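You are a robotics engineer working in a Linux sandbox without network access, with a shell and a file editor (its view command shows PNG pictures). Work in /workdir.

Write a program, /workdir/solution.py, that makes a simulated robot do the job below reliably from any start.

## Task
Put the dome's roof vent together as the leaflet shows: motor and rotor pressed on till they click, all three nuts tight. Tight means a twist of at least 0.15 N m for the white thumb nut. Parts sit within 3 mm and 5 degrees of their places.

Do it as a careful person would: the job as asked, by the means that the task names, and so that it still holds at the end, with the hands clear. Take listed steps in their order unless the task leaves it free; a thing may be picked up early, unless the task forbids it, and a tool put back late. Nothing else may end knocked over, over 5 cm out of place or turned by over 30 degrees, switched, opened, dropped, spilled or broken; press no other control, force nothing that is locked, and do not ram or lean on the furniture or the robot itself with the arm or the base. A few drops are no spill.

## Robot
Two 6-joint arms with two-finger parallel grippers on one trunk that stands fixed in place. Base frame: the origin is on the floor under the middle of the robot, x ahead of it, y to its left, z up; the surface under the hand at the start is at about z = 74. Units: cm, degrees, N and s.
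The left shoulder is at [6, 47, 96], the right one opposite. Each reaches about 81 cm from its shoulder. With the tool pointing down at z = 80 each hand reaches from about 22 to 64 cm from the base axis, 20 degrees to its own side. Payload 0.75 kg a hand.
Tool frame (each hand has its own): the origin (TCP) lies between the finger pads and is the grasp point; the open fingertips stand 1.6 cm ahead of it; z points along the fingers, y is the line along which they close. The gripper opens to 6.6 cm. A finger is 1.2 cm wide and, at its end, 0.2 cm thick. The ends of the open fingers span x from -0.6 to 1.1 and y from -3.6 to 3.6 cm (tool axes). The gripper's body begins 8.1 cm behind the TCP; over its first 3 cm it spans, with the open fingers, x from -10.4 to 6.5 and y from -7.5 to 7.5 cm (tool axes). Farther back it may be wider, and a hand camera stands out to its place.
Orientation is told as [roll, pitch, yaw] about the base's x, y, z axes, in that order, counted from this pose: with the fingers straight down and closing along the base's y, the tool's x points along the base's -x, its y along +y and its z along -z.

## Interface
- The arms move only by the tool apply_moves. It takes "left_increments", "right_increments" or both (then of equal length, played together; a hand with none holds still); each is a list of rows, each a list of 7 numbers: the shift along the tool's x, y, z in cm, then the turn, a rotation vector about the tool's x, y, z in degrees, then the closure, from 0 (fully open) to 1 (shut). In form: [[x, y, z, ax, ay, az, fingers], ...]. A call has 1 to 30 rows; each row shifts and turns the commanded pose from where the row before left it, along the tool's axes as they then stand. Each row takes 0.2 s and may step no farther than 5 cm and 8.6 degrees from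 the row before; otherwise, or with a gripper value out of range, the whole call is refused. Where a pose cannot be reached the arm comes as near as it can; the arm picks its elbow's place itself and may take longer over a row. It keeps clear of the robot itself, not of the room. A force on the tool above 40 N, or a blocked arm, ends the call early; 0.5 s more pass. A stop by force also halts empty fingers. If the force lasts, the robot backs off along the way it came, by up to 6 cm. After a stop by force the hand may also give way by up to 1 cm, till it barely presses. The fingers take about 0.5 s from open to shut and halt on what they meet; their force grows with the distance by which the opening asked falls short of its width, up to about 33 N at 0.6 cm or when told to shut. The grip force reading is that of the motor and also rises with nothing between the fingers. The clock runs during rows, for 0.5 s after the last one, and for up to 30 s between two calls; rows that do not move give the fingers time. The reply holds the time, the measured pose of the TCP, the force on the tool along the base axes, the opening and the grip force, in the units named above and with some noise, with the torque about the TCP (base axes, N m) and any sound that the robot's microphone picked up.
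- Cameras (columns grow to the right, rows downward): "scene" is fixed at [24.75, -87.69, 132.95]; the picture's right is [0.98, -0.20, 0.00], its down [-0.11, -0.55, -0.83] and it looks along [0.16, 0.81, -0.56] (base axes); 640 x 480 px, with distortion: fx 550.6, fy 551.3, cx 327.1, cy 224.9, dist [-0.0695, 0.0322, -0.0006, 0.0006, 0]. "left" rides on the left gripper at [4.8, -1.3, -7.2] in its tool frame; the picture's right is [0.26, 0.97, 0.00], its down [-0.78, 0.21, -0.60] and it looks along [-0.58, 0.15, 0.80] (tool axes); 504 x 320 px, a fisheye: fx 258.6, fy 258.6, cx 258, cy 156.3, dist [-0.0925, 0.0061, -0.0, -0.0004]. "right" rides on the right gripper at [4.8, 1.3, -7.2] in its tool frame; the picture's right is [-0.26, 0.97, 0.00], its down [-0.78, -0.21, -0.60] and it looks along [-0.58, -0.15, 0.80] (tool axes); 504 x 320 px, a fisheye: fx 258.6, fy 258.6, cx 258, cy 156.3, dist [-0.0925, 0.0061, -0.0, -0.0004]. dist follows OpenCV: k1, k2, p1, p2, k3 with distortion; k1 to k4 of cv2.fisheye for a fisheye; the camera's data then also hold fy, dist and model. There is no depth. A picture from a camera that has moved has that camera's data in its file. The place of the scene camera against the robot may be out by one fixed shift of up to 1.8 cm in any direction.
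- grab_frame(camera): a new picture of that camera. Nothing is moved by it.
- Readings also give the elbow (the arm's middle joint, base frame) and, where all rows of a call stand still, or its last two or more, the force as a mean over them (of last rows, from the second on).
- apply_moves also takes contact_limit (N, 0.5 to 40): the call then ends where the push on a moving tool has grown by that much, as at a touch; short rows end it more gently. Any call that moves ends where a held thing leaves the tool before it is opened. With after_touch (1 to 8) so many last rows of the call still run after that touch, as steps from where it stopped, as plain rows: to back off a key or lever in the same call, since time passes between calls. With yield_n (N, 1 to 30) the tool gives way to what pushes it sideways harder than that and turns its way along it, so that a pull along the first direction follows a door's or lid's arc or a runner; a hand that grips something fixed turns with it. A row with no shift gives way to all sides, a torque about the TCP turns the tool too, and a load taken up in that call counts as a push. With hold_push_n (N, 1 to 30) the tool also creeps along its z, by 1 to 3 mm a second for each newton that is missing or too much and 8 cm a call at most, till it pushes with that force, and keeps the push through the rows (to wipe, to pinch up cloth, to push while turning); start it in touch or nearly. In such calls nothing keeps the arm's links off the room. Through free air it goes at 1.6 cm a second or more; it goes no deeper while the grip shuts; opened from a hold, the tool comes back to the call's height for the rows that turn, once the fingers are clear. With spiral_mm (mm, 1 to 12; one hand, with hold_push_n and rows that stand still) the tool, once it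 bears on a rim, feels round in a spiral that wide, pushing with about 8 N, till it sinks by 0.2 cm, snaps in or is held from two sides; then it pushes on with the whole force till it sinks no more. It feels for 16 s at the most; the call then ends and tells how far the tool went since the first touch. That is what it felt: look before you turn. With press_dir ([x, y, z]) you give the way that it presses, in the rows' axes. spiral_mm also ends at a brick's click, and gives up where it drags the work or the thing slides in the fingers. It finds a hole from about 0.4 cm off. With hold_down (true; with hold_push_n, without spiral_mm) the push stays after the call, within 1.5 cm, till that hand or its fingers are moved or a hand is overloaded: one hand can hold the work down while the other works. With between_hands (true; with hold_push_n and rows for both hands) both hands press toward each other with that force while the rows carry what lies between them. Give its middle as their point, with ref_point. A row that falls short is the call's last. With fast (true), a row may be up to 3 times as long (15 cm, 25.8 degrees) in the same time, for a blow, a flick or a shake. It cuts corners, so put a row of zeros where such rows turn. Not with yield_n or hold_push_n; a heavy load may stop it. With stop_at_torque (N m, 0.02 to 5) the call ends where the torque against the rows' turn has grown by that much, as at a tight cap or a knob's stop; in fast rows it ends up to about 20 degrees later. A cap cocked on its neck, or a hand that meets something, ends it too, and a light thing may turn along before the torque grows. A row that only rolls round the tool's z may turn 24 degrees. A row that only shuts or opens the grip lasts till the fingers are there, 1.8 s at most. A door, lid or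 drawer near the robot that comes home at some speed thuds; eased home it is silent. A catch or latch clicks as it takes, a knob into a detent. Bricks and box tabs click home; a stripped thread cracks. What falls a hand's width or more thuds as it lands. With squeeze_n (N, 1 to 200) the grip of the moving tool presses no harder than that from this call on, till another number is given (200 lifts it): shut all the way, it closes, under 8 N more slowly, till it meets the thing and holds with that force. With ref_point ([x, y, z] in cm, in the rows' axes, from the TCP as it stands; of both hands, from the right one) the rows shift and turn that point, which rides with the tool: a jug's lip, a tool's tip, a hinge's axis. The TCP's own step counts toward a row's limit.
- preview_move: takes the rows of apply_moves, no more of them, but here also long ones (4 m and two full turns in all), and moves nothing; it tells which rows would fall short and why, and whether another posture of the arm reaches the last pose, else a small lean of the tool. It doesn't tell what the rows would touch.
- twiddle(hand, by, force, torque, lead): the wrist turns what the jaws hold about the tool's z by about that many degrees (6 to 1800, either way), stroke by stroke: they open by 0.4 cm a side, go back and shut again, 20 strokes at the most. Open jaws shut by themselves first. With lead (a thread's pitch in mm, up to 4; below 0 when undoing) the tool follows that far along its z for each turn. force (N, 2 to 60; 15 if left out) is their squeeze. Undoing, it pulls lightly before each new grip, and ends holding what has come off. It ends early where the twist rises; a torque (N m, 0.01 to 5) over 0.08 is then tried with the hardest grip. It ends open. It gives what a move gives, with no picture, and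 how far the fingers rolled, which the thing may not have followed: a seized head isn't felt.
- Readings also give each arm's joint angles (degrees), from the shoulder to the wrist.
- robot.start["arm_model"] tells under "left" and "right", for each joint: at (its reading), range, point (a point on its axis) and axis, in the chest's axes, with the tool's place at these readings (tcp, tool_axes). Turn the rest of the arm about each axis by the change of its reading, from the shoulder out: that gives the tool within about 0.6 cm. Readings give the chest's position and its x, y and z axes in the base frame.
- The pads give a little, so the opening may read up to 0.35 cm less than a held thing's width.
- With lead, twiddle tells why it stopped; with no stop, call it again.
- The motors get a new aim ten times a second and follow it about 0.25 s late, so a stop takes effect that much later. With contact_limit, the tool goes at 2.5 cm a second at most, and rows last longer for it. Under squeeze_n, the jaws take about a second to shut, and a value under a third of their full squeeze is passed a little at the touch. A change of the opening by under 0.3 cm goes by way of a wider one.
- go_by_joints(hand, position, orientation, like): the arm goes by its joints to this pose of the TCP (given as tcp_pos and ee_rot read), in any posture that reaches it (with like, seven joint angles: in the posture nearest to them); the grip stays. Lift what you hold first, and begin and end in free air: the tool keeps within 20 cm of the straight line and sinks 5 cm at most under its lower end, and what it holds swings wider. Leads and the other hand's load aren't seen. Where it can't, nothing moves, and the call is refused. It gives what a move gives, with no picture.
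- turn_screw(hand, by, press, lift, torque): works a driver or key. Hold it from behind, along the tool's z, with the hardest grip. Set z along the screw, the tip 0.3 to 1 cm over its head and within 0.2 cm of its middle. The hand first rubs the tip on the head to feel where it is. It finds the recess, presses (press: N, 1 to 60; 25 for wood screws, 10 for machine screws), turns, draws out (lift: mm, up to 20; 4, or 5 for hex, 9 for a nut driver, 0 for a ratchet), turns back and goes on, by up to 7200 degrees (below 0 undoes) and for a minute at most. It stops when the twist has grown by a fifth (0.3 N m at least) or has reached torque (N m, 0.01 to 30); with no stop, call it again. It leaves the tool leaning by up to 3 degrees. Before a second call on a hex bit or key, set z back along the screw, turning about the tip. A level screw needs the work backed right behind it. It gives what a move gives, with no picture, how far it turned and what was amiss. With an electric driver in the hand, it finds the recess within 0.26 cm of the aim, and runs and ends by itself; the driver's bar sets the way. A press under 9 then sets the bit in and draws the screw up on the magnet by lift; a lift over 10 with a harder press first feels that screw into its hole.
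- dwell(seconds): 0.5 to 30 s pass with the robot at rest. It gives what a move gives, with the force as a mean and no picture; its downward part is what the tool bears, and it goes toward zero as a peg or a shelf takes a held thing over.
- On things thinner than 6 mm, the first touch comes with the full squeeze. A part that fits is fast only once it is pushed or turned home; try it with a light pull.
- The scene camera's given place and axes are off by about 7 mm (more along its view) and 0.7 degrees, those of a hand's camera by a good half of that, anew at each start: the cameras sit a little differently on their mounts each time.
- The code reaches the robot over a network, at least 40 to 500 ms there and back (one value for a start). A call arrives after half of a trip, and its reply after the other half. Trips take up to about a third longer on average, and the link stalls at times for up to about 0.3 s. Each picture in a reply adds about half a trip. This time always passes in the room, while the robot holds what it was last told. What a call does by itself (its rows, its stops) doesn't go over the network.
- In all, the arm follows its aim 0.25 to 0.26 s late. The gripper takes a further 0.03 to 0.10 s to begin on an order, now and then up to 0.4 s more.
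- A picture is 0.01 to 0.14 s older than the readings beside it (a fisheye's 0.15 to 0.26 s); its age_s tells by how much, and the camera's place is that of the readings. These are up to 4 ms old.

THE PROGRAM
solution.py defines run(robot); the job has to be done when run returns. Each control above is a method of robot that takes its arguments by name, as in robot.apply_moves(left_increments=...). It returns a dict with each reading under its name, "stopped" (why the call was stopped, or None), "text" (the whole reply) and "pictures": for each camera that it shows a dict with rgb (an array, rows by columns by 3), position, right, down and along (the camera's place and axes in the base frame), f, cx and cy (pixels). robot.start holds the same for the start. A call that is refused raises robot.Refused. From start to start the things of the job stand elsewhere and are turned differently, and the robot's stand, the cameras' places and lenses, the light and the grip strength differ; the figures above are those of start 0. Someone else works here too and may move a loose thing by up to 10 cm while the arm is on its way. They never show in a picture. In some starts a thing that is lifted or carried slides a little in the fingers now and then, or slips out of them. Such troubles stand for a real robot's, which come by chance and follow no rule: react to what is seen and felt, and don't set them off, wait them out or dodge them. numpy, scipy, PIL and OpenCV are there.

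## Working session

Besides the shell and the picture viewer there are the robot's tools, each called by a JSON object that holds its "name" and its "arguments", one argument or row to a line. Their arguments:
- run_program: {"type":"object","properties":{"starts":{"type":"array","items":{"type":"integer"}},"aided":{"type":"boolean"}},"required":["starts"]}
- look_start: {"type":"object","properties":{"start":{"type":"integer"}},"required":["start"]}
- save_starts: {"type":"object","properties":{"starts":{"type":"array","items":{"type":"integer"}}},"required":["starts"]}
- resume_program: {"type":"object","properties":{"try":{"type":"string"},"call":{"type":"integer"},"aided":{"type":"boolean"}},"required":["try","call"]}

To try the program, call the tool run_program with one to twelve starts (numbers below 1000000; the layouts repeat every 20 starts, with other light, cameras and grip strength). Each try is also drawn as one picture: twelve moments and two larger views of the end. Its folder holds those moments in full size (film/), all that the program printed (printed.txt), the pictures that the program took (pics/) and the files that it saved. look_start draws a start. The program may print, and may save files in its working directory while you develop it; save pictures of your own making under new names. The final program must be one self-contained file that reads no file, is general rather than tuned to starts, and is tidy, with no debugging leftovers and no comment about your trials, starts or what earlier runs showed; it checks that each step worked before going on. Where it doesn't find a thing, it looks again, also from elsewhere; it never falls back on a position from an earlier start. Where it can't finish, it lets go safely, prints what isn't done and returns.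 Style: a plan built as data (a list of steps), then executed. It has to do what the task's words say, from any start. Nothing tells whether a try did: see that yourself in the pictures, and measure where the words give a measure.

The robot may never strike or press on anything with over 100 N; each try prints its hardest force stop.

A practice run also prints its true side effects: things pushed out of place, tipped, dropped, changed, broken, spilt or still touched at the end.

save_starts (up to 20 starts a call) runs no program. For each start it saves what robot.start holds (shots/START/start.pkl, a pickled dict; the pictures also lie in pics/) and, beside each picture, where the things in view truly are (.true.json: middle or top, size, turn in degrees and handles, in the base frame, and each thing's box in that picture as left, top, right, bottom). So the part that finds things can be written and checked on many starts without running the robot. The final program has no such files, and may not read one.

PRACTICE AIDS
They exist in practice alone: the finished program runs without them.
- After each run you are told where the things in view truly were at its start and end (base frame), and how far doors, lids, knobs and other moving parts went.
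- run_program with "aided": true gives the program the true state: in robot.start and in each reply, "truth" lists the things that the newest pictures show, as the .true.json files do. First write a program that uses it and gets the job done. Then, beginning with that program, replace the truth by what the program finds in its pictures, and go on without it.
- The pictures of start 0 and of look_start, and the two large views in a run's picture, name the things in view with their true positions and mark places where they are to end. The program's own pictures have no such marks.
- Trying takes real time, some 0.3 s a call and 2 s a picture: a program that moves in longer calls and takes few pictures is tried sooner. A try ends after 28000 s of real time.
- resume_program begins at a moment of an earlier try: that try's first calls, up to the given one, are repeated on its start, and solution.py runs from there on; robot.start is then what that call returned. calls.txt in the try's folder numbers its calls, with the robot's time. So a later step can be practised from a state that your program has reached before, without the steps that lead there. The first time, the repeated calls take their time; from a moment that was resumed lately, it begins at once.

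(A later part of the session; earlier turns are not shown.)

```bash
cd /workdir && cat src/f_job.py | head -520
```

```text
# ---------------------------------------------------------------- the job

VIEWS = {  # where each hand looks over the bench from: x, y, height above it, yaw
    "right": [(29, -22, 26, 15), (28, -6, 23, 30), (28, -36, 22, 15), (40, -30, 24, 15), (40, -10, 22, 30),
              (26, -14, 16, 40), (32, -1, 18, 60), (36, -22, 16, -10)],
    "left": [(28, 8, 24, -15), (40, 12, 20, -20)],
}
RESTS = {"right": (30, -36, 24, 20), "left": (27, 28, 23, -45)}
WORKING_REACH = {"right": 55.5, "left": 77.0}  # from a shoulder to the middle of the vent
THREAD_PITCH, THREAD_TURNS, STROKE = 0.1, 6, 330
# Twists on a nut in N m as read, which takes in the wrist's friction and lies well above what the nut keeps.
SLACK, FIRM, TIGHT = 0.13, 0.24, 0.42


def station(x, y, height, yaw):
    return pose([x, y, TABLE + height], hand_axes(yaw))


def pinch(part, place, yaw, tilt):
    """The tool's pose for gripping a part that lies at place; yaw and tilt count as if the part stood upright."""
    middle = pose(turn([0, 0, yaw]) @ part.hold, hand_axes(yaw, tilt))
    return pose(place[:3, 3], swing(UP, place[:3, 2])) @ middle @ pose(0.5 * (abs(tilt) < 90) * UP) @ FROM_TIPS


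def grips(part, place, facing):
    """For each side from which a part can be gripped, the tool's poses in the order of their tilt."""
    if upturned(part, place):
        blades = [place @ pose(rotation=turn([0, 0, yaw])) @ pose(BLADE_END) for yaw in range(0, 360, 72)]
        return [[blade @ pose(rotation=hand_axes(180, tilt)) @ pose(0.9 * UP) @ FROM_TIPS for tilt in range(130, 165, 3)]
                for blade in blades]
    tilts = sorted(range(-160, 161, 2), key=abs)
    return [[pinch(part, place, facing + yaw, tilt) for tilt in tilts] for yaw in range(0, 360, 15)]


def drawn_back(tool, distance):
    return tool @ pose(-distance * UP)


class Job:
    """What is known of the bench, and the moves that put the vent together on it.

    `vent` is the shape of what has been built, `site` its pose and `home` the pose in which it was built;
    `loose` lists the parts that lie about, each with its pose, `spots` all places where one has been seen
    and `tried` those where the hand went for a fallen one. `brought` is the kind of part that is being fitted;
    `mishap` tells that it may have been left on the vent or beside it.
    `turned` tells for each stud how far its nut has been turned, and `tight` which ones are done.
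    """

    def __init__(self, robot):
        self.right = Hand(robot, "right", [])
        self.left = Hand(robot, "left", self.right.pair)
        self.vent, self.site, self.site_from_left = HOUSING.shape, None, None
        self.wanted, self.loose, self.spots, self.tried = [HOOD, SCREEN, ROTOR, MOTOR, NUT], [], [], []
        self.brought, self.turned, self.tight = None, {}, []
        self.home, self.pressing, self.mishap = None, None, False

    @property
    def topped(self):
        return HOOD not in self.wanted

    # getting about

    def crowding(self, points, margin, but=None):
        """How deep points lie under the tops of the things that stand within margin of them."""
        depth = 0.0
        for part, place in self.loose + [(HOUSING, self.site)] * (self.site is not None):
            near = norm(points[:, :2] - place[:2, 3]) < part.radius + margin
            if near.any() and (but is None or apart(place, but) > part.radius):
                depth = max(depth, place[2, 3] + part.height + margin - points[near, 2].min())
        return depth

    def travel(self, hand, target):
        """Takes a hand to a pose, over whatever stands on the way."""
        path, bulk = [hand.tool] + between(hand.tool, target, 2.8, 7), hand.bulk(max(hand.width, hand.opening))
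        lacks = [max(self.crowding(points, 2.0), TABLE + 4.5 - points[:, 2].min()) for points in (apply(tool, bulk) for tool in path)]
        order = np.arange(len(path))
        lifts = np.max(lacks - 2.0 * np.abs(order - order[:, None]), 1)
        hand.move(*[shifted(tool, lift * UP) for tool, lift in zip(path, lifts)], target)
        if hand.adrift:
            hand.anchor()

    def rest(self, hand):
        if apart(hand.tool, station(*RESTS[hand.side])) > 3:
            self.travel(hand, station(*RESTS[hand.side]))

    def make_room_for(self, hand):
        self.rest(self.left if hand is self.right else self.right)

    # looking for things

    def views(self, hands):
        """Pictures of the bench from one place after another."""
        for hand in hands:
            for view in VIEWS[hand.side]:
                yield self.look_from(hand, station(*view))

    def look_from(self, hand, tool):
        """A picture taken with the open hand at a pose, or as far above it as things make necessary."""
        self.make_room_for(hand)
        hand.opening = FULL_WIDTH
        self.travel(hand, shifted(tool, self.crowding(apply(tool, hand.bulk(FULL_WIDTH)), 1.0) * UP))
        return hand.look()

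    def notice(self, picture):
        """Notes where a picture shows loose parts."""
        for part in self.wanted:
            for place in (upright(fit.place) for fit in sightings(picture, part)):
                if apart(place, self.site) > HOUSING.radius and self.vacant(part, place):
                    self.forget(part, place)
                    self.loose.append((part, place))
                    self.spots += [place] * all(apart(place, spot) > 2 for spot in self.spots)

    def vacant(self, part, place):
        """Whether what looks like a part at a place can be one, and not a piece of a larger part or a nut that is done."""
        others = [(kind, where) for kind, where in self.loose if kind.radius > part.radius + 2]
        others += [(NUT, self.nut_place(stud)) for stud in self.tight]
        return all(apart(place, where) > kind.radius for kind, where in others)

    def forget(self, part, place):
        self.loose = [(kind, where) for kind, where in self.loose
                      if kind is not part or (part is NUT and apart(where, place) > 2.5)]

    def find_vent(self):
        """Finds the housing, with what is on it, and looks at it from close above, unless a large part hides it."""
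        before, vent = self.site, replace(HOUSING, shape=WITH_HOOD if self.topped else self.vent)
        if before is not None and self.overlook():
            return
        for picture in self.views([self.right]):
            spots = [spot - HOOD.seat * UP for spot in hints(picture, HOOD, HOOD.seat, 2)] if self.topped else []
            for fit in sightings(picture, vent, spots):
                self.site = self.numbered(upright(fit.place))
                if self.overlook():
                    return
                self.site = before
        if self.brought not in (ROTOR, SCREEN, HOOD):
            raise Trouble("the housing was not found")

    def numbered(self, site):
        """A pose of the housing, turned by thirds so that each stud keeps its number; at first 0 is the one in front."""
        change = bearing(site[:3, 0]) - (self.front(site) if self.site is None else bearing(self.site[:3, 0]))
        return site @ pose(rotation=turn([0, 0, wrap(change, 120) - change]))

    def front(self, site):
        """The direction, from the vent's middle, that lies towards the right arm and away from the left."""
        return (self.left.facing(site) + self.right.facing(site) - 180) / 2

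    def fit_vent(self, sight, spread, reach, pivot=np.zeros(3)):
        """Fits the vent near where it stood; with the hood on, it may have swung about a pivot."""
        fit = track(sight, upright(self.site), spread, reach)
        if self.topped and (fit.score < 0.78 or fit.share("hole") < 0.55):
            swings = (pose(pivot, turn([0, 0, angle])) @ pose(-pivot) for angle in range(-45, 46, 5))
            fit = best(track(sight, upright(self.site) @ swung, spread, reach) for swung in swings)
        return fit

    def above_vent(self):
        yaw = self.right.facing(self.site)
        above = (pose(self.site[:3, 3] + 16 * UP - back * heading(yaw), hand_axes(yaw)) for back in range(4, 30))
        return next(filter(self.right.reaches, above))

    def overlook(self):
        """Measures the vent from above and levels the right hand on it; tells whether it was there."""
        sight = Sight(self.look_from(self.right, self.above_vent()), self.vent)
        fit = self.fit_vent(sight, [2, 2, 1, 3, 3, 4], 40)
        there = fit.score > HOUSING.least * (0.8 if self.brought in (ROTOR, SCREEN) else 1)
        if there:
            self.site = self.right.level(Fit([sight], fit.place, [2, 2, 1, 3, 3, 4]).place)
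        return there

    def sight_of(self, part, picture):
        return Sight(picture, part.shape, covers=[(self.vent, self.site)])

    def by_vent(self, part, place):
        return apart(place, self.site) < HOUSING.radius + part.radius + 1.5

    def seek(self, part):
        """Places at which a part of this kind may lie, the surest first; looks round as more are asked for."""
        def known():
            while places := [place for kind, place in self.loose if kind is part]:
                yield min(places, key=lambda place: norm(place[:3, 3] - self.right.arm.shoulder))

        def strays():
            sight = self.sight_of(part, self.look_from(self.right, self.above_vent()))
            return [place for place in leads([sight], part, part.ledges) if self.by_vent(part, place) and self.vacant(part, place)][:3]

        def tries(place):
            return sum(apart(place, other) < 1.5 for other in self.tried)
        sights = []
        if part is not NUT or not self.mishap:
            yield from known()
        if self.mishap:
            yield from (place for place in strays() if not tries(place))
            yield from known()
        for picture in self.views([self.right, self.left]):
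            sights.append(self.sight_of(part, picture))
            self.notice(picture)
            yield from known()
        yield from sorted(strays() + [place for place in leads(sights, part, [0]) if self.vacant(part, place)][:4], key=tries)

    def survey(self):
        self.find_vent()
        for picture in self.views([self.right]):
            self.notice(picture)
            if len(self.loose) >= len(self.wanted) + len(STUDS) - 1:
                break

    # picking up and putting down

    def opening_for(self, part, place):
        return min(part.opening, span(part, place) + 1.4) if self.by_vent(part, place) else part.opening

    def grazing(self, tool, width):
        """How near the open fingers come to the vent as they go in to a pose, from 0 (well clear) to 5 (they hit it)."""
        fingers = np.concatenate([filled(corners, 7) for corners in finger_hulls(width)])
        points = np.concatenate([apply(inverse(self.site) @ drawn_back(tool, back), fingers) for back in (0, 2.5, 5)])
        points = points[(norm(points[:, :2]) < HOUSING.radius + 1) & (points[:, 2] < HOUSING.height + 1)]
        return sum(self.vent.touches(points, margin).any() for margin in (-0.3, 0.0, 0.15, 0.3, 0.5))

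    def approach(self, hand, part, place):
        """The cost and the tool's pose of a hand's best way to grip a part."""
        width, facing, ways = self.opening_for(part, place), hand.facing(place), [(np.inf, None)]
        for side in grips(part, place, facing):
            for tool in side:
                aside = abs(wrap(bearing(tool[:3, 1]) - 90 - facing))
                clearance = apply(tool, GRIPPER_BODY)[:, 2].min() - (tool @ inverse(FROM_TIPS))[2, 3]
                if aside > 100 or clearance < 1.6 or not hand.manages(tool):
                    continue
                crowding = sum(min(self.crowding(apply(tool, hand.bulk(width)), margin, place), 1) for margin in (-0.8, 0, 0.6))
                grazing = self.grazing(tool, width)
                if grazing < 5:
                    askew = 180 - lean_of(inverse(place) @ tool) + 100 * abs(tool[2, 1])
                    ways.append((askew + 0.05 * aside + 10 * crowding + 5 * grazing ** 2, tool))
                if not grazing:
                    break
        return min(ways, key=lambda way: way[0])

    def fetch(self, part):
        """Gets a part into the right hand; one that lies too far off, or on its side, is first stood up nearer."""
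        places = self.seek(part)
        for _ in range(16):
            place = next(places, None)
            hand = place is not None and self.take(part, place)
            if hand is self.right and abs(hand.tilt) < part.most_tilt + 3:
                self.brought, self.mishap = part, False
                return
            if hand:
                places = chain([self.put_down(hand)], self.seek(part))
        raise Trouble(f"no {part.name} was found")

    def take(self, part, place):
        """Grips a part that was seen at a place; gives the hand that holds it, or None if it was not to be had."""
        standing = pose(part.middle(place) - part.height / 2 * UP)
        ways = [(*self.approach(self.right, part, standing), self.right)]
        if ways[0][1] is None or lean_of(ways[0][1]) < 179 - part.most_tilt:
            ways.append((*self.approach(self.left, part, standing), self.left))
        _, tool, hand = min(ways, key=lambda way: way[0])
        self.forget(part, place)
        if tool is None:
            return None
        above = shifted(tool, turn([0, 0, bearing(tool[:3, 1]) - 90]) @ [-2, -part.hold[1], 6])
        place = self.inspect(hand, above, part, place)
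        tool = None if place is None else self.approach(hand, part, steadied(place))[1]
        if tool is None:
            return None
        self.close_in(hand, part, place, inverse(steadied(place)) @ tool)
        return hand

    def inspect(self, hand, above, part, place):
        """Looks closely at a part that was seen at a place, from three sides if it may have fallen; gives its pose or None."""
        above = shifted(above, part.radius * np.sin(np.radians(lean_of(place))) * UP)
        picture = self.look_from(hand, above)
        if not self.by_vent(part, place) and lean_of(place) < 5:
            for fit in sightings(picture, part, near=[place[:3, 3]]):
                if apart(fit.place, place) < 3:
                    return way_up(Sight(picture, part.shape), part, fit)
            self.notice(picture)
            return None
        if hand is self.right:
            with suppress(Trouble):
                self.see_vent(picture, (part, place))
        self.tried.append(place)
        sides = [above @ pose(rotation=turn([0, 0, roll - hand.joints[5]])) for roll in (-75, 75, 0)]
        return lying([self.sight_of(part, self.look_from(hand, side)) for side in sides], part, part.middle(place))

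    def close_in(self, hand, part, place, grip):
        """Brings the tool, by sight, to the pose grip in the frame of a part, and shuts the fingers on it."""
        spread = part.spread(0.6, 0.5 if lean_of(place) < 5 else 4)
        hand.opening = self.opening_for(part, place)
        self.travel(hand, drawn_back(steadied(place) @ grip, 5 if self.by_vent(part, place) else 2.2))
        for back, within in ((2.2, 0.25), (0, 0.1), (0, 0.1)):
            hand.settle(drawn_back(steadied(place) @ grip, back), within, 1.5 * within)
            fit = track(self.sight_of(part, hand.look()), place, spread, 16, tries=5)
            if fit.score < 0.8 * part.least or apart(fit.place, place) > 1:
                raise Trouble(f"the {part.name} was lost from sight as the hand came down")
            place = fit.place
            miss = hand.miss(steadied(place) @ grip)
            if norm(miss[:2]) < 0.2 and abs(miss[2]) < 0.25:
                break
        hand.grip(0)
        if abs(hand.width - span(part, place)) > min(0.35, 0.6 * part.width):
            raise Trouble(f"the fingers did not close on the {part.name}")
        hand.load, hand.grasp = part, inverse(hand.tool) @ place
        self.check_load(hand, hand.look())
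        if self.by_vent(part, place):
            self.work_free(hand)

    def work_free(self, hand):
        """Draws the held part away from the vent, rocking it; sets it back if the vent comes along."""
        start, sat = hand.tool, inverse(self.site) @ hand.tool @ hand.grasp
        rocks = [drawn_back(start, 0.25 * count) @ pose(rotation=turn([0, 4 * (-1) ** count, 0])) for count in range(1, 11)]
        hand.move(*rocks, drawn_back(start, 4), step=1)
        if self.comes_along(hand, sat):
            hand.caught = True
            hand.move(start, step=0.5, free=False)
            raise Trouble(f"the {hand.load.name} is jammed in the housing")

    def comes_along(self, hand, sat):
        """Whether the vent is seen to hang on the lifted part, which had the pose sat in the vent's frame."""
        picture = hand.look()
        held = self.check_load(hand, picture)
        sight = Sight(picture, self.vent, covers=[(hand.load.cover, held)])
        fit = best(track(sight, place, [1, 1, 1, 3, 3, 4], 24, tries=3) for place in (self.site, held @ inverse(sat)))
        return fit.score > 0.42 and (inverse(fit.place) @ held)[2, 3] < sat[2, 3] + 0.4

    def check_load(self, hand, picture):
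        """Measures how the part sits in the fingers now; gives its pose."""
        part, sight = hand.load, Sight(picture, hand.load.shape, covers=[(HOUSING.shape, self.site)])
        fit = Fit([sight], hand.tool @ hand.grasp, part.spread(0.15, 1), (4, 3, 2, 2))
        slid = track(sight, hand.tool @ hand.grasp, part.spread(0.6, 6), 24, (10, 7, 5, 3, 2, 2), 12 if part is SCREEN else 1)
        if slid.score > fit.score + 0.08 and (slid.score > 0.6 or fit.score < 0.4):
            fit = slid
        if fit.score < 0.4:
            raise Trouble(f"the {part.name} was not seen to sit well in the fingers")
        hand.grasp = inverse(hand.tool) @ fit.place
        return fit.place

    def holding_at(self, hand, position, yaw):
        """The tool's pose, turned to yaw, in which its load stands upright at a position."""
        axes = hand.grasp[:3, :3].T
        return pose(position, turn([0, 0, yaw + 90 - bearing(axes[:, 1])])) @ inverse(hand.grasp)

    def put_down(self, hand):
        """Stands the held part, as upright as the hand can, on a free spot that the right hand reaches well; gives its pose."""
        part, bulk = hand.load, hand.bulk(hand.load.opening)
        lean = hand.tilt - np.clip(hand.tilt, *TILTS)

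        def way(place, aside):
            edge = np.sign(lean) * part.radius * heading(hand.facing(place) + aside)
            tool = self.holding_at(hand, -edge, hand.facing(place) + aside)
            tool = pose(place[:3, 3] + edge, turn(lean * tool[:3, 1])) @ tool
            again = shifted(pinch(part, place, self.right.facing(place), part.most_tilt), 2 * heading(self.right.facing(place)))
            points = np.concatenate([apply(tool, bulk), apply(place, part.rim)])
            crowding = sum(min(self.crowding(points, margin), 1) for margin in (-0.8, 0, 1, 2))
            return 100 * (not self.right.reaches(again)) + 50 * crowding + 0.3 * abs(aside) + apart(place, hand.tool), tool
        spots = [spot[:2, 3] for spot in self.spots]
        places = [pose([*(one + share * (other - one)), TABLE]) for one in spots for other in spots for share in (0.25, 0.5)]
        ways = sorted((way(place, aside) for place in places for aside in (0, -40, 40, -80, 80)), key=lambda way: way[0])
        tool = next((tool for _, tool in ways if hand.manages(tool)), ways[0][1])
        self.travel(hand, shifted(tool, 2 * UP))
        hand.settle(shifted(tool, 1.0 * UP), 0.3, 0.3)
        self.touch_down(hand)
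        place = self.tip_back(hand, lean) if part is ROTOR and lean > 60 else hand.tool @ hand.grasp
        self.let_go(hand, 5)
        self.loose.append((part, place if lean_of(place) > 35 else upright(place)))
        return self.loose[-1][1]

    def tip_back(self, hand, lean):
        """Lowers a rotor that stands on edge nearly flat, letting its blade swivel in the fingers; gives where it will lie."""
        held, axis = hand.tool @ hand.grasp, hand.tool[:3, 1]
        across = 2 * ROTOR.radius * unit(hand.tool[:3, 3] - held[:3, 3])
        shifts = [turn(-angle * axis) @ across - across - 0.3 * UP for angle in np.linspace(0, lean - 25, 8)]
        hand.move(*[shifted(hand.tool, shift) for shift in shifts], step=0.5, free=False)
        return upright(shifted(held, (turn(-lean * axis) @ across - across) / 2))

    def touch_down(self, hand):
        """Lowers a hand until something bears it."""
        for _ in range(8):
            before = hand.tool[2, 3]
            hand.bear(7)
            if before - hand.tool[2, 3] < 0.15:
                return

    def let_go(self, hand, lift):
        """Opens the fingers a little where they are, and draws them off."""
        hand.bear(0)
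        hand.grip(min(hand.width + 1.4, FULL_WIDTH))
        hand.move(shifted(hand.tool, 2 * UP), shifted(hand.tool, lift * UP), step=1.5)

    def draw_nearer(self):
        """Slides the vent by its nearest stud if it stands too far from an arm to be worked on."""
        hand = self.right

        def at(stud):
            place = upright(self.site @ pose(stud + (NUT.seat - 0.35) * UP))
            return pinch(NUT, place, hand.facing(place), 0)
        for _ in range(3):
            way = np.zeros(3)
            for arm in hand.pair * 3:
                out = (self.site[:3, 3] + way - arm.arm.shoulder) * [1, 1, 0]
                way -= max(norm(out) - WORKING_REACH[arm.side], 0) * unit(out)
            if norm(way) < 2:
                return
            near = min(STUDS, key=lambda stud: hand.overreach(at(stud)))
            self.make_room_for(hand)
            hand.opening = NUT.opening
            self.travel(hand, shifted(at(near), 3 * UP))
            self.see_vent(hand.look())
            hand.settle(at(near), 0.15)
            hand.grip(0)
            hand.move(shifted(hand.tool, way + 0.15 * UP), step=0.3, free=False)
            self.let_go(hand, 5)
            self.site = shifted(self.site, way)
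            self.find_vent()
        raise Trouble("the housing stands out of reach")

    # fitting

    def see_vent(self, picture, *hiding, pivot=np.zeros(3)):
        """Measures the vent in a picture of the right camera; hiding gives parts, with their poses, that cover some of it."""
        sight = Sight(picture, self.vent, covers=[(part.cover, place) for part, place in hiding])
        fit = self.fit_vent(sight, [1, 1, 0.5, 1, 1, 4], 24, pivot)
        if fit.score < (0.62 if self.topped else 0.42):
            raise Trouble("the housing was not seen where it had stood")
        self.site = self.right.level(fit.place)
        picture.camera = self.right.tool @ self.right.mount

    def gauge(self):
        """Looks at the held part and the vent together; gives the part's pose in the vent's frame."""
        hand = self.right
        picture = hand.look()
        held = self.check_load(hand, picture)
        if hand.load is HOOD:
            sits = self.side_view(inverse(self.site) @ held)
            if sits is None:
                raise Trouble("the hood and the housing were not both seen from the side")
            self.site = held @ inverse(sits)
        else:
            self.see_vent(picture, (hand.load, held))
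        return inverse(self.site) @ hand.tool @ hand.grasp

    def stand_by(self):
        """Brings the left camera to where it sees under the hood, which hides the studs from the right one."""
        hand, yaw = self.left, self.left.facing(self.site)
        beside = (pose(self.site[:3, 3] + 10 * UP - back * heading(yaw - 10), hand_axes(yaw - 15, 25)) for back in range(15, 40))
        target = next(filter(hand.reaches, beside))
        if apart(hand.tool, target) > 3:
            hand.opening, self.site_from_left = FULL_WIDTH, upright(self.site)
            self.travel(hand, target)

    def side_view(self, guess):
        """The hood's pose in the vent's frame as the left camera sees it."""
        picture, spread, reaches = self.left.look(), [1.5, 1.5, 1.5, 3, 3, 6], (10, 7, 5, 3, 2, 2)
        hood = track(Sight(picture, HOOD.shape), self.site_from_left @ guess, spread, 40, reaches, 24)
        below = Sight(picture, WITH_SCREEN, covers=[(HOOD.shape, hood.place)])
        vent = best(track(below, start, spread, 24, tries=4) for start in (self.site_from_left, hood.place @ inverse(guess)))
        if min(hood.score, vent.score) < 0.47:
            return None
        self.site_from_left = self.left.level(vent.place)
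        return inverse(vent.place) @ hood.place

    def over(self, spot, z, yaw):
        """The right tool's pose that has its load at height z over a spot of the vent, the hand turned to about yaw."""
        hand = self.right
        tool = self.holding_at(hand, apply(self.site, spot + z * UP), yaw)
        if hand.load is HOOD:
            thirds = round(bearing((inverse(self.site) @ tool @ hand.grasp)[:3, 0]) / 120)
            return self.site @ pose(z * UP, turn([0, 0, 120 * thirds])) @ inverse(hand.grasp)
        if hand.load is NUT:
            return pose(apply(self.site, spot + z * UP), hand_axes(yaw)) @ pose(-hand.grasp[:3, 3])
        return tool

    def insert(self, spot, yaw, depth):
        """Lowers the held part till it is in by depth; where it lands on an edge, lifts it and aims anew."""
        hand, part = self.right, self.right.load
        self.gauge()
        hand.settle(self.over(spot, part.entry + 1.2, yaw), 0.2, 0.3)
        for attempt in range(8):
            aim = spot + 0.05 * np.sqrt(max(attempt - 1, 0)) * heading(137 * attempt)
            for within in (0.1, 0.1, 0.14):
                miss = self.gauge()[:3, 3] - aim - (part.entry + 0.4) * UP
                if norm(miss[:2]) < within and abs(miss[2]) < 0.25:
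                    break
                hand.settle(self.over(aim, part.entry + 0.4, yaw), 0.07)
            target = self.over(aim, part.entry - depth - 0.25, yaw)
            hand.trim(target, hand.miss(target)[2], free=False)
            sits = self.gauge()
            if sits[2, 3] < part.entry - 0.5 * depth and norm(sits[:2, 3] - spot[:2]) < 0.25:
                hand.caught = True
                return
            hand.move(self.over(spot, part.entry + 1.0, yaw), step=1)
        raise Trouble(f"the {part.name} did not go in")

    def between_studs(self):
        """The right hand's yaw at which its fingers open between the studs."""
        facing = self.right.facing(self.site)
        return facing + wrap(bearing(self.site[:3, 0]) + 30 - facing, 120)

    def fit_in_seat(self, part, picture):
        """Measures the vent; gives a sight of the part in its seat, and the best fit to that however the part is turned."""
        self.see_vent(picture, (part, self.site @ pose(part.seat * UP)))
        sight = Sight(picture, part.shape, covers=[(HOUSING.shape, self.site)])
        seats, spread = spun(self.site @ pose(part.seat * UP), part.period), [0.02, 0.02, 0.1, 0.3, 0.3, 10 if part.period else 0.1]
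        return sight, best(Fit([sight], seat, spread, (4, 3, 2, 2)) for seat in seats)

    def sits(self, part):
        """Looks for a part on the middle of the vent; gives its pose in the vent's frame, or None."""
        if part is HOOD:
            self.stand_by()
            return self.side_view(pose(HOOD.seat * UP))
        yaw = self.between_studs()
        picture = self.look_from(self.right, pose(self.site[:3, 3] + 12 * UP - 1.5 * heading(yaw), hand_axes(yaw)))
        sight, fit = self.fit_in_seat(part, picture)
        least = 0.4 if part is MOTOR else 0.5
        if fit.score < least:
            fit = recognise(sight, apply(self.site, part.entry * UP), part.period)
        there = fit.score > least and (part is not MOTOR or shows_shaft(sight, fit.place))
        return inverse(self.site) @ fit.place if there else None

    def is_seated(self, part):
        """Whether a part has clicked into its seat or is seen in it; one that is only near it counts as loose."""
        if part.snaps and self.right.clicks > 0:
```

```bash
cd /workdir && sed -n 520,840p src/f_job.py
```

```text
        if part.snaps and self.right.clicks > 0:
            return True
        sits = self.sits(part)
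        if sits is None:
            return False
        self.forget(part, self.site)
        if norm(sits[:2, 3]) < 0.3 and lean_of(sits) < 4 and abs(sits[2, 3] - part.seat) < 0.35:
            return True
        self.loose.append((part, self.site @ sits))
        return False

    def push(self):
        """Sets the held part down in its seat; one that snaps in is pressed harder till it clicks."""
        hand = self.right
        self.touch_down(hand)
        for force in (8, 12, 15):
            if hand.load.snaps and hand.clicks <= 0:
                hand.bear(force)

    def stands_pull(self):
        """Pulls lightly on the held part in its seat; tells whether the housing rose with it."""
        hand = self.right
        hand.bear(0)
        sat = pose(hand.load.seat * UP, (inverse(self.site) @ hand.tool @ hand.grasp)[:3, :3])
        hand.settle(shifted(hand.tool, 1.2 * UP), 0.6, 0.25)
        return self.comes_along(hand, sat)

    def press_home(self, part):
        """Takes a fresh grip on a part in its seat and presses it in; where no click is heard, tries it with a pull."""
        hand, yaw = self.right, self.between_studs()
        hand.opening = self.opening_for(part, self.site)
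        for lift in (3, 0.2):
            _, fit = self.fit_in_seat(part, hand.look())
            hand.settle(shifted(pinch(part, upright(fit.place), yaw, 0), lift * UP), 0.1)
        self.clasp(part, fit.place)
        self.push()
        if hand.clicks <= 0:
            hand.clicks = int(self.stands_pull())
            if not hand.clicks:
                self.insert(np.zeros(3), yaw, 0.25)
            self.push()
        self.let_go(hand, 5)
        if hand.clicks <= 0:
            raise Trouble(f"the {part.name} did not click")

    def set_on(self, part):
        """Brings a part to the middle of the vent, pushes it into place and lets go."""
        hand = self.right
        hand.clicks = 0
        self.draw_nearer()
        self.fetch(part)
        yaw = hand.facing(self.site) + 25 if part is HOOD else self.between_studs()
        self.travel(hand, self.over(np.zeros(3), STUD_TOP + 2, yaw))
        if part is HOOD:
            self.stand_by()
        self.insert(np.zeros(3), yaw, 0.25 if part is MOTOR else 0.6)
        self.push()
        self.let_go(hand, 5)
        if not self.is_seated(part):
            raise Trouble(f"the {part.name} was not seen in its seat")

    def mount(self, part, built):
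        """Puts a part on the middle of the vent, unless an earlier attempt has left it there, and makes it fast."""
        if not (self.brought is part and self.is_seated(part)):
            self.set_on(part)
        if part.snaps and self.right.clicks <= 0:
            self.press_home(part)
        self.vent, self.home, self.brought = built, self.site, None
        self.wanted.remove(part)

    # nuts

    def stroke_start(self, stud):
        """The hand's yaw over a stud from which the wrist can roll farthest clockwise."""
        return self.right.facing(self.site @ pose(STUDS[stud])) + STROKE / 2

    def nut_place(self, stud):
        """Where the nut on a stud should be after the turns it has had."""
        height = NUT.seat + THREAD_PITCH * max(THREAD_TURNS - self.turned[stud] / 360, 0)
        return upright(self.site @ pose(STUDS[stud] + height * UP))

    def see_nut(self, stud):
        """Measures the vent; gives the pose, in its frame, of the nut on this stud, or None."""
        picture = self.right.look()
        self.see_vent(picture, (NUT, self.nut_place(stud)), pivot=STUDS[stud])
        fit = track(Sight(picture, NUT.shape), self.nut_place(stud), [0.03, 0.03, 0.3, 1, 1, 0.1], 4)
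        return inverse(self.site) @ fit.place if fit.score > 0.4 else None

    def find_nut(self, stud):
        """Brings the empty hand over a stud; gives the pose, in the vent's frame, of the nut on it, or None."""
        hand = self.right
        hand.opening = NUT.opening
        self.travel(hand, shifted(pinch(NUT, self.nut_place(stud), self.stroke_start(stud) - STROKE / 2, 0), 3 * UP))
        return self.see_nut(stud)

    def start_nut(self, stud):
        """Sets a nut on a stud, unless one is there, and gives it its first turn; ends with a fresh grip on it."""
        hand = self.right
        self.present(stud)
        if stud not in self.turned or self.find_nut(stud) is None:
            self.fetch(NUT)
            self.travel(hand, self.over(STUDS[stud], STUD_TOP + 3, self.stroke_start(stud) - STROKE / 2))
            hand.roll(-STROKE / 2 - hand.joints[5])
            self.turned[stud] = 0
            self.insert(STUDS[stud], self.stroke_start(stud), 0.28)
            self.stroke(stud)
        self.grip_nut(stud)

    def hold_down(self, stud):
        """Holds the vent to the bench with the left fingertips, across the hood from a stud and clear of the right hand."""
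        hand = self.left
        if self.pressing is not None:
            if hand.command is not self.pressing:
                hand.send(between(hand.command, self.pressing, 0.5, 2)[:-1] + [self.pressing])
            return
        if self.sits(HOOD) is None:
            raise Trouble("the vent was not seen from the side")
        across = unit(self.site[:3, :3] @ STUDS[stud])
        spot = self.site_from_left[:3, 3] - 5.7 * heading(bearing(across)) + (NUT.seat + 0.7) * UP
        yaws = np.linspace(bearing(across), bearing(spot - hand.arm.shoulder), 20)
        tool = min((pose(spot, hand_axes(yaw, 64)) @ FROM_TIPS for yaw in yaws), key=lambda tool: max(hand.overreach(tool), -1))
        if not hand.reaches(tool):
            raise Trouble("the vent stands out of the left hand's reach")
        hand.opening = 0
        self.travel(hand, shifted(tool, 4 * UP))
        hand.settle(shifted(tool, 1.2 * UP), 0.4, 0.4)
        wrist = pose(-WRIST_LENGTH * UP)
        for nod in range(3, 13, 2):
            target = tool @ wrist @ pose(rotation=turn([0, nod, 0])) @ inverse(wrist)
            hand.move(target, step=0.4, free=False)
            if hand.miss(target)[2] < -1.5:
                self.pressing = hand.command
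                return
        raise Trouble("the left fingertips did not come to rest on the hood")

    def lift_off(self):
        """Takes the left fingertips off the hood."""
        if self.pressing is not None:
            self.pressing = None
            self.left.move(shifted(self.left.tool, 4 * UP), step=1)

    def clasp(self, part, place):
        """Shuts the right hand on a part that sits on the vent."""
        hand = self.right
        hand.grip(0)
        if abs(hand.width - part.width) > 0.3:
            raise Trouble(f"the fingers did not close on the {part.name}")
        hand.load, hand.grasp, hand.caught = part, inverse(hand.tool) @ place, True
        hand.grasp[1, 3] = 0

    def grip_nut(self, stud):
        """Takes a fresh grip on the nut on a stud, with the wrist rolled back; gives the height at which the nut was seen."""
        hand = self.right
        if hand.load:
            hand.bear(0)
            hand.grip(NUT.opening)
        elif apart(hand.tool, self.nut_place(stud)) > 2:
            self.find_nut(stud)
        hand.roll(-STROKE / 2 - hand.joints[5])
        for _ in range(4):
            nut = self.see_nut(stud)
            if nut is None:
                raise Trouble("the nut was not seen on its stud")
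            target = pinch(NUT, self.nut_place(stud), self.stroke_start(stud), 0)
            far = norm(hand.miss(target)[:3]) > 0.7
            hand.settle(target, 0.15, 0.2)
            if not far:
                break
        self.clasp(NUT, self.nut_place(stud))
        return nut[2, 3]

    def stroke(self, stud):
        """Turns the held nut as far as the wrist goes, slowly near the thread's end; tells whether it ran freely."""
        hand, first, turns = self.right, self.right.joints[5], self.turned[stud] / 360
        hand.bear(2 if 0.5 < turns < THREAD_TURNS + 1 else 7)
        free = hand.roll(STROKE / 2 - first, 23.5 if turns < THREAD_TURNS - 1.2 else 10, stop_at_torque=FIRM)
        self.turned[stud] += hand.joints[5] - first
        return free and hand.twist < SLACK

    def wring(self, stud):
        """Turns the held nut on slowly, as far as one grip keeps its hold; gives the highest twist that it stood."""
        hand, twists = self.right, [0.0]
        hand.bear(4)
        while len(twists) <= 4 and twists[-1] < TIGHT:
            hand.roll(14, 1.5)
            self.turned[stud] += 14
            twists.append(hand.twist)
        return max(twists)

    def tighten(self, stud):
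        """Screws a nut down till it has stood a firm twist in three grips, or in two if one reached the full measure."""
        if not self.right.load:
            self.start_nut(stud)
        free, proofs, heights = True, 0, []
        for _ in range(THREAD_TURNS + 12):
            if self.pressing is not None or not free or self.turned[stud] / 360 > THREAD_TURNS - 1.6:
                self.hold_down(stud)
            twist = 0.0 if free else self.wring(stud)
            proofs += (twist > FIRM) + (twist > TIGHT)
            free = twist < SLACK and self.stroke(stud)
            heights.append(self.grip_nut(stud))
            if proofs >= 3 and min(heights[-3:]) < NUT.seat + 0.25:
                self.tight.append(stud)
                self.vent, self.brought = self.vent.carrying(NUT.shape, STUDS[stud] + NUT.seat * UP), None
                return
            self.present(stud, 2)
            if not self.right.load:
                self.grip_nut(stud)
        raise Trouble("the nut did not come tight on the hood")

    def present(self, stud, leeway=1.5):
        """Turns a stud to the front, where the right hand works on it while the left holds the vent."""
        self.place_vent(self.front(self.home) - bearing(STUDS[stud]), leeway)

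    def restore(self):
        self.place_vent(bearing(self.home[:3, 0]), 0.7)

    def place_vent(self, yaw, leeway):
        """Turns and slides the vent by the hood's knob till it stands at home with this yaw."""
        hand = self.right

        def knob(lift):
            place = upright(self.site @ pose((HOOD.seat + lift) * UP))
            return pinch(HOOD, place, hand.facing(place) - spin / 2, 0)
        for _ in range(4):
            spin = wrap(yaw - bearing(self.site[:3, 0]))
            if abs(spin) < 20 * leeway and apart(self.site, self.home) < 1.5 + leeway:
                return
            self.lift_off()
            if hand.load:
                self.let_go(hand, 3)
            self.make_room_for(hand)
            self.draw_nearer()
            hand.roll(spin / 2 - hand.joints[5])
            hand.opening = FULL_WIDTH
            self.travel(hand, knob(3))
            for lift in (2, 0):
                self.see_vent(hand.look())
                hand.settle(knob(lift), 0.2, 0.2)
            self.clasp(HOOD, self.site @ pose(HOOD.seat * UP))
            hand.bear(0)
            hand.roll(-spin, 8)
            if apart(self.site, self.home) > 1.2:
                hand.move(shifted(hand.tool, gap(self.home, self.site)[:3] * [1, 1, 0]), step=0.4, free=False)
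            self.site = upright(hand.tool @ hand.grasp) @ pose(-HOOD.seat * UP)
            self.let_go(hand, 4)
            self.find_vent()
        raise Trouble("the vent did not turn with the hand")

    # when things go wrong

    def recover(self):
        """Leaves both hands empty and above everything; a load that does not come along freely is let go of."""
        self.mishap = self.by_vent(HOOD, self.right.tool) and (self.right.caught or not self.right.load)
        self.lift_off()
        for hand in (self.left, self.right):
            if hand.load and not hand.caught:
                hand.caught = True
                hand.move(shifted(hand.tool, 3 * UP), step=0.5)
            elif hand.load or hand.tool[2, 3] < TABLE + 12:
                self.let_go(hand, 5)
        for hand in (self.left, self.right):
            if abs(hand.joints[5]) > 90:
                self.make_room_for(hand)
                hand.roll(-hand.joints[5])
            if hand.load:
                self.make_room_for(hand)
                self.put_down(hand)

    def withdraw(self):
        self.recover()
        self.rest(self.left)
        self.rest(self.right)


PLAN = [
    ("find the housing and the parts", Job.survey, ()),
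    ("press the motor into its cup till it clicks", Job.mount, (MOTOR, WITH_MOTOR)),
    ("press the rotor onto the shaft till it clicks", Job.mount, (ROTOR, WITH_ROTOR)),
    ("set the screen on its ledge", Job.mount, (SCREEN, WITH_SCREEN)),
    ("set the hood on the studs", Job.mount, (HOOD, WITH_HOOD)),
    ("start the first nut", Job.start_nut, (0,)),
    ("tighten the first nut", Job.tighten, (0,)),
    ("start the second nut", Job.start_nut, (1,)),
    ("tighten the second nut", Job.tighten, (1,)),
    ("start the third nut", Job.start_nut, (2,)),
    ("tighten the third nut", Job.tighten, (2,)),
    ("turn the vent back to how it stood", Job.restore, ()),
    ("take the hands clear", Job.withdraw, ()),
]
ATTEMPTS = 6


def carry_out(job, name, action, arguments):
    """Tries a step until it has worked; tells whether it did."""
    for attempt in range(ATTEMPTS):
        try:
            if attempt:
                job.recover()
                job.find_vent()
            action(job, *arguments)
            return True
        except Trouble as trouble:
            print(f"{name}: {trouble}")
    return False


def run(robot):
    job = Job(robot)
    for index, step in enumerate(PLAN):
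        if not carry_out(job, *step):
            print("Not done: " + "; ".join(name for name, _, _ in PLAN[index:]))
            carry_out(job, *PLAN[-1])
            return
    print("The vent is put together.")
```

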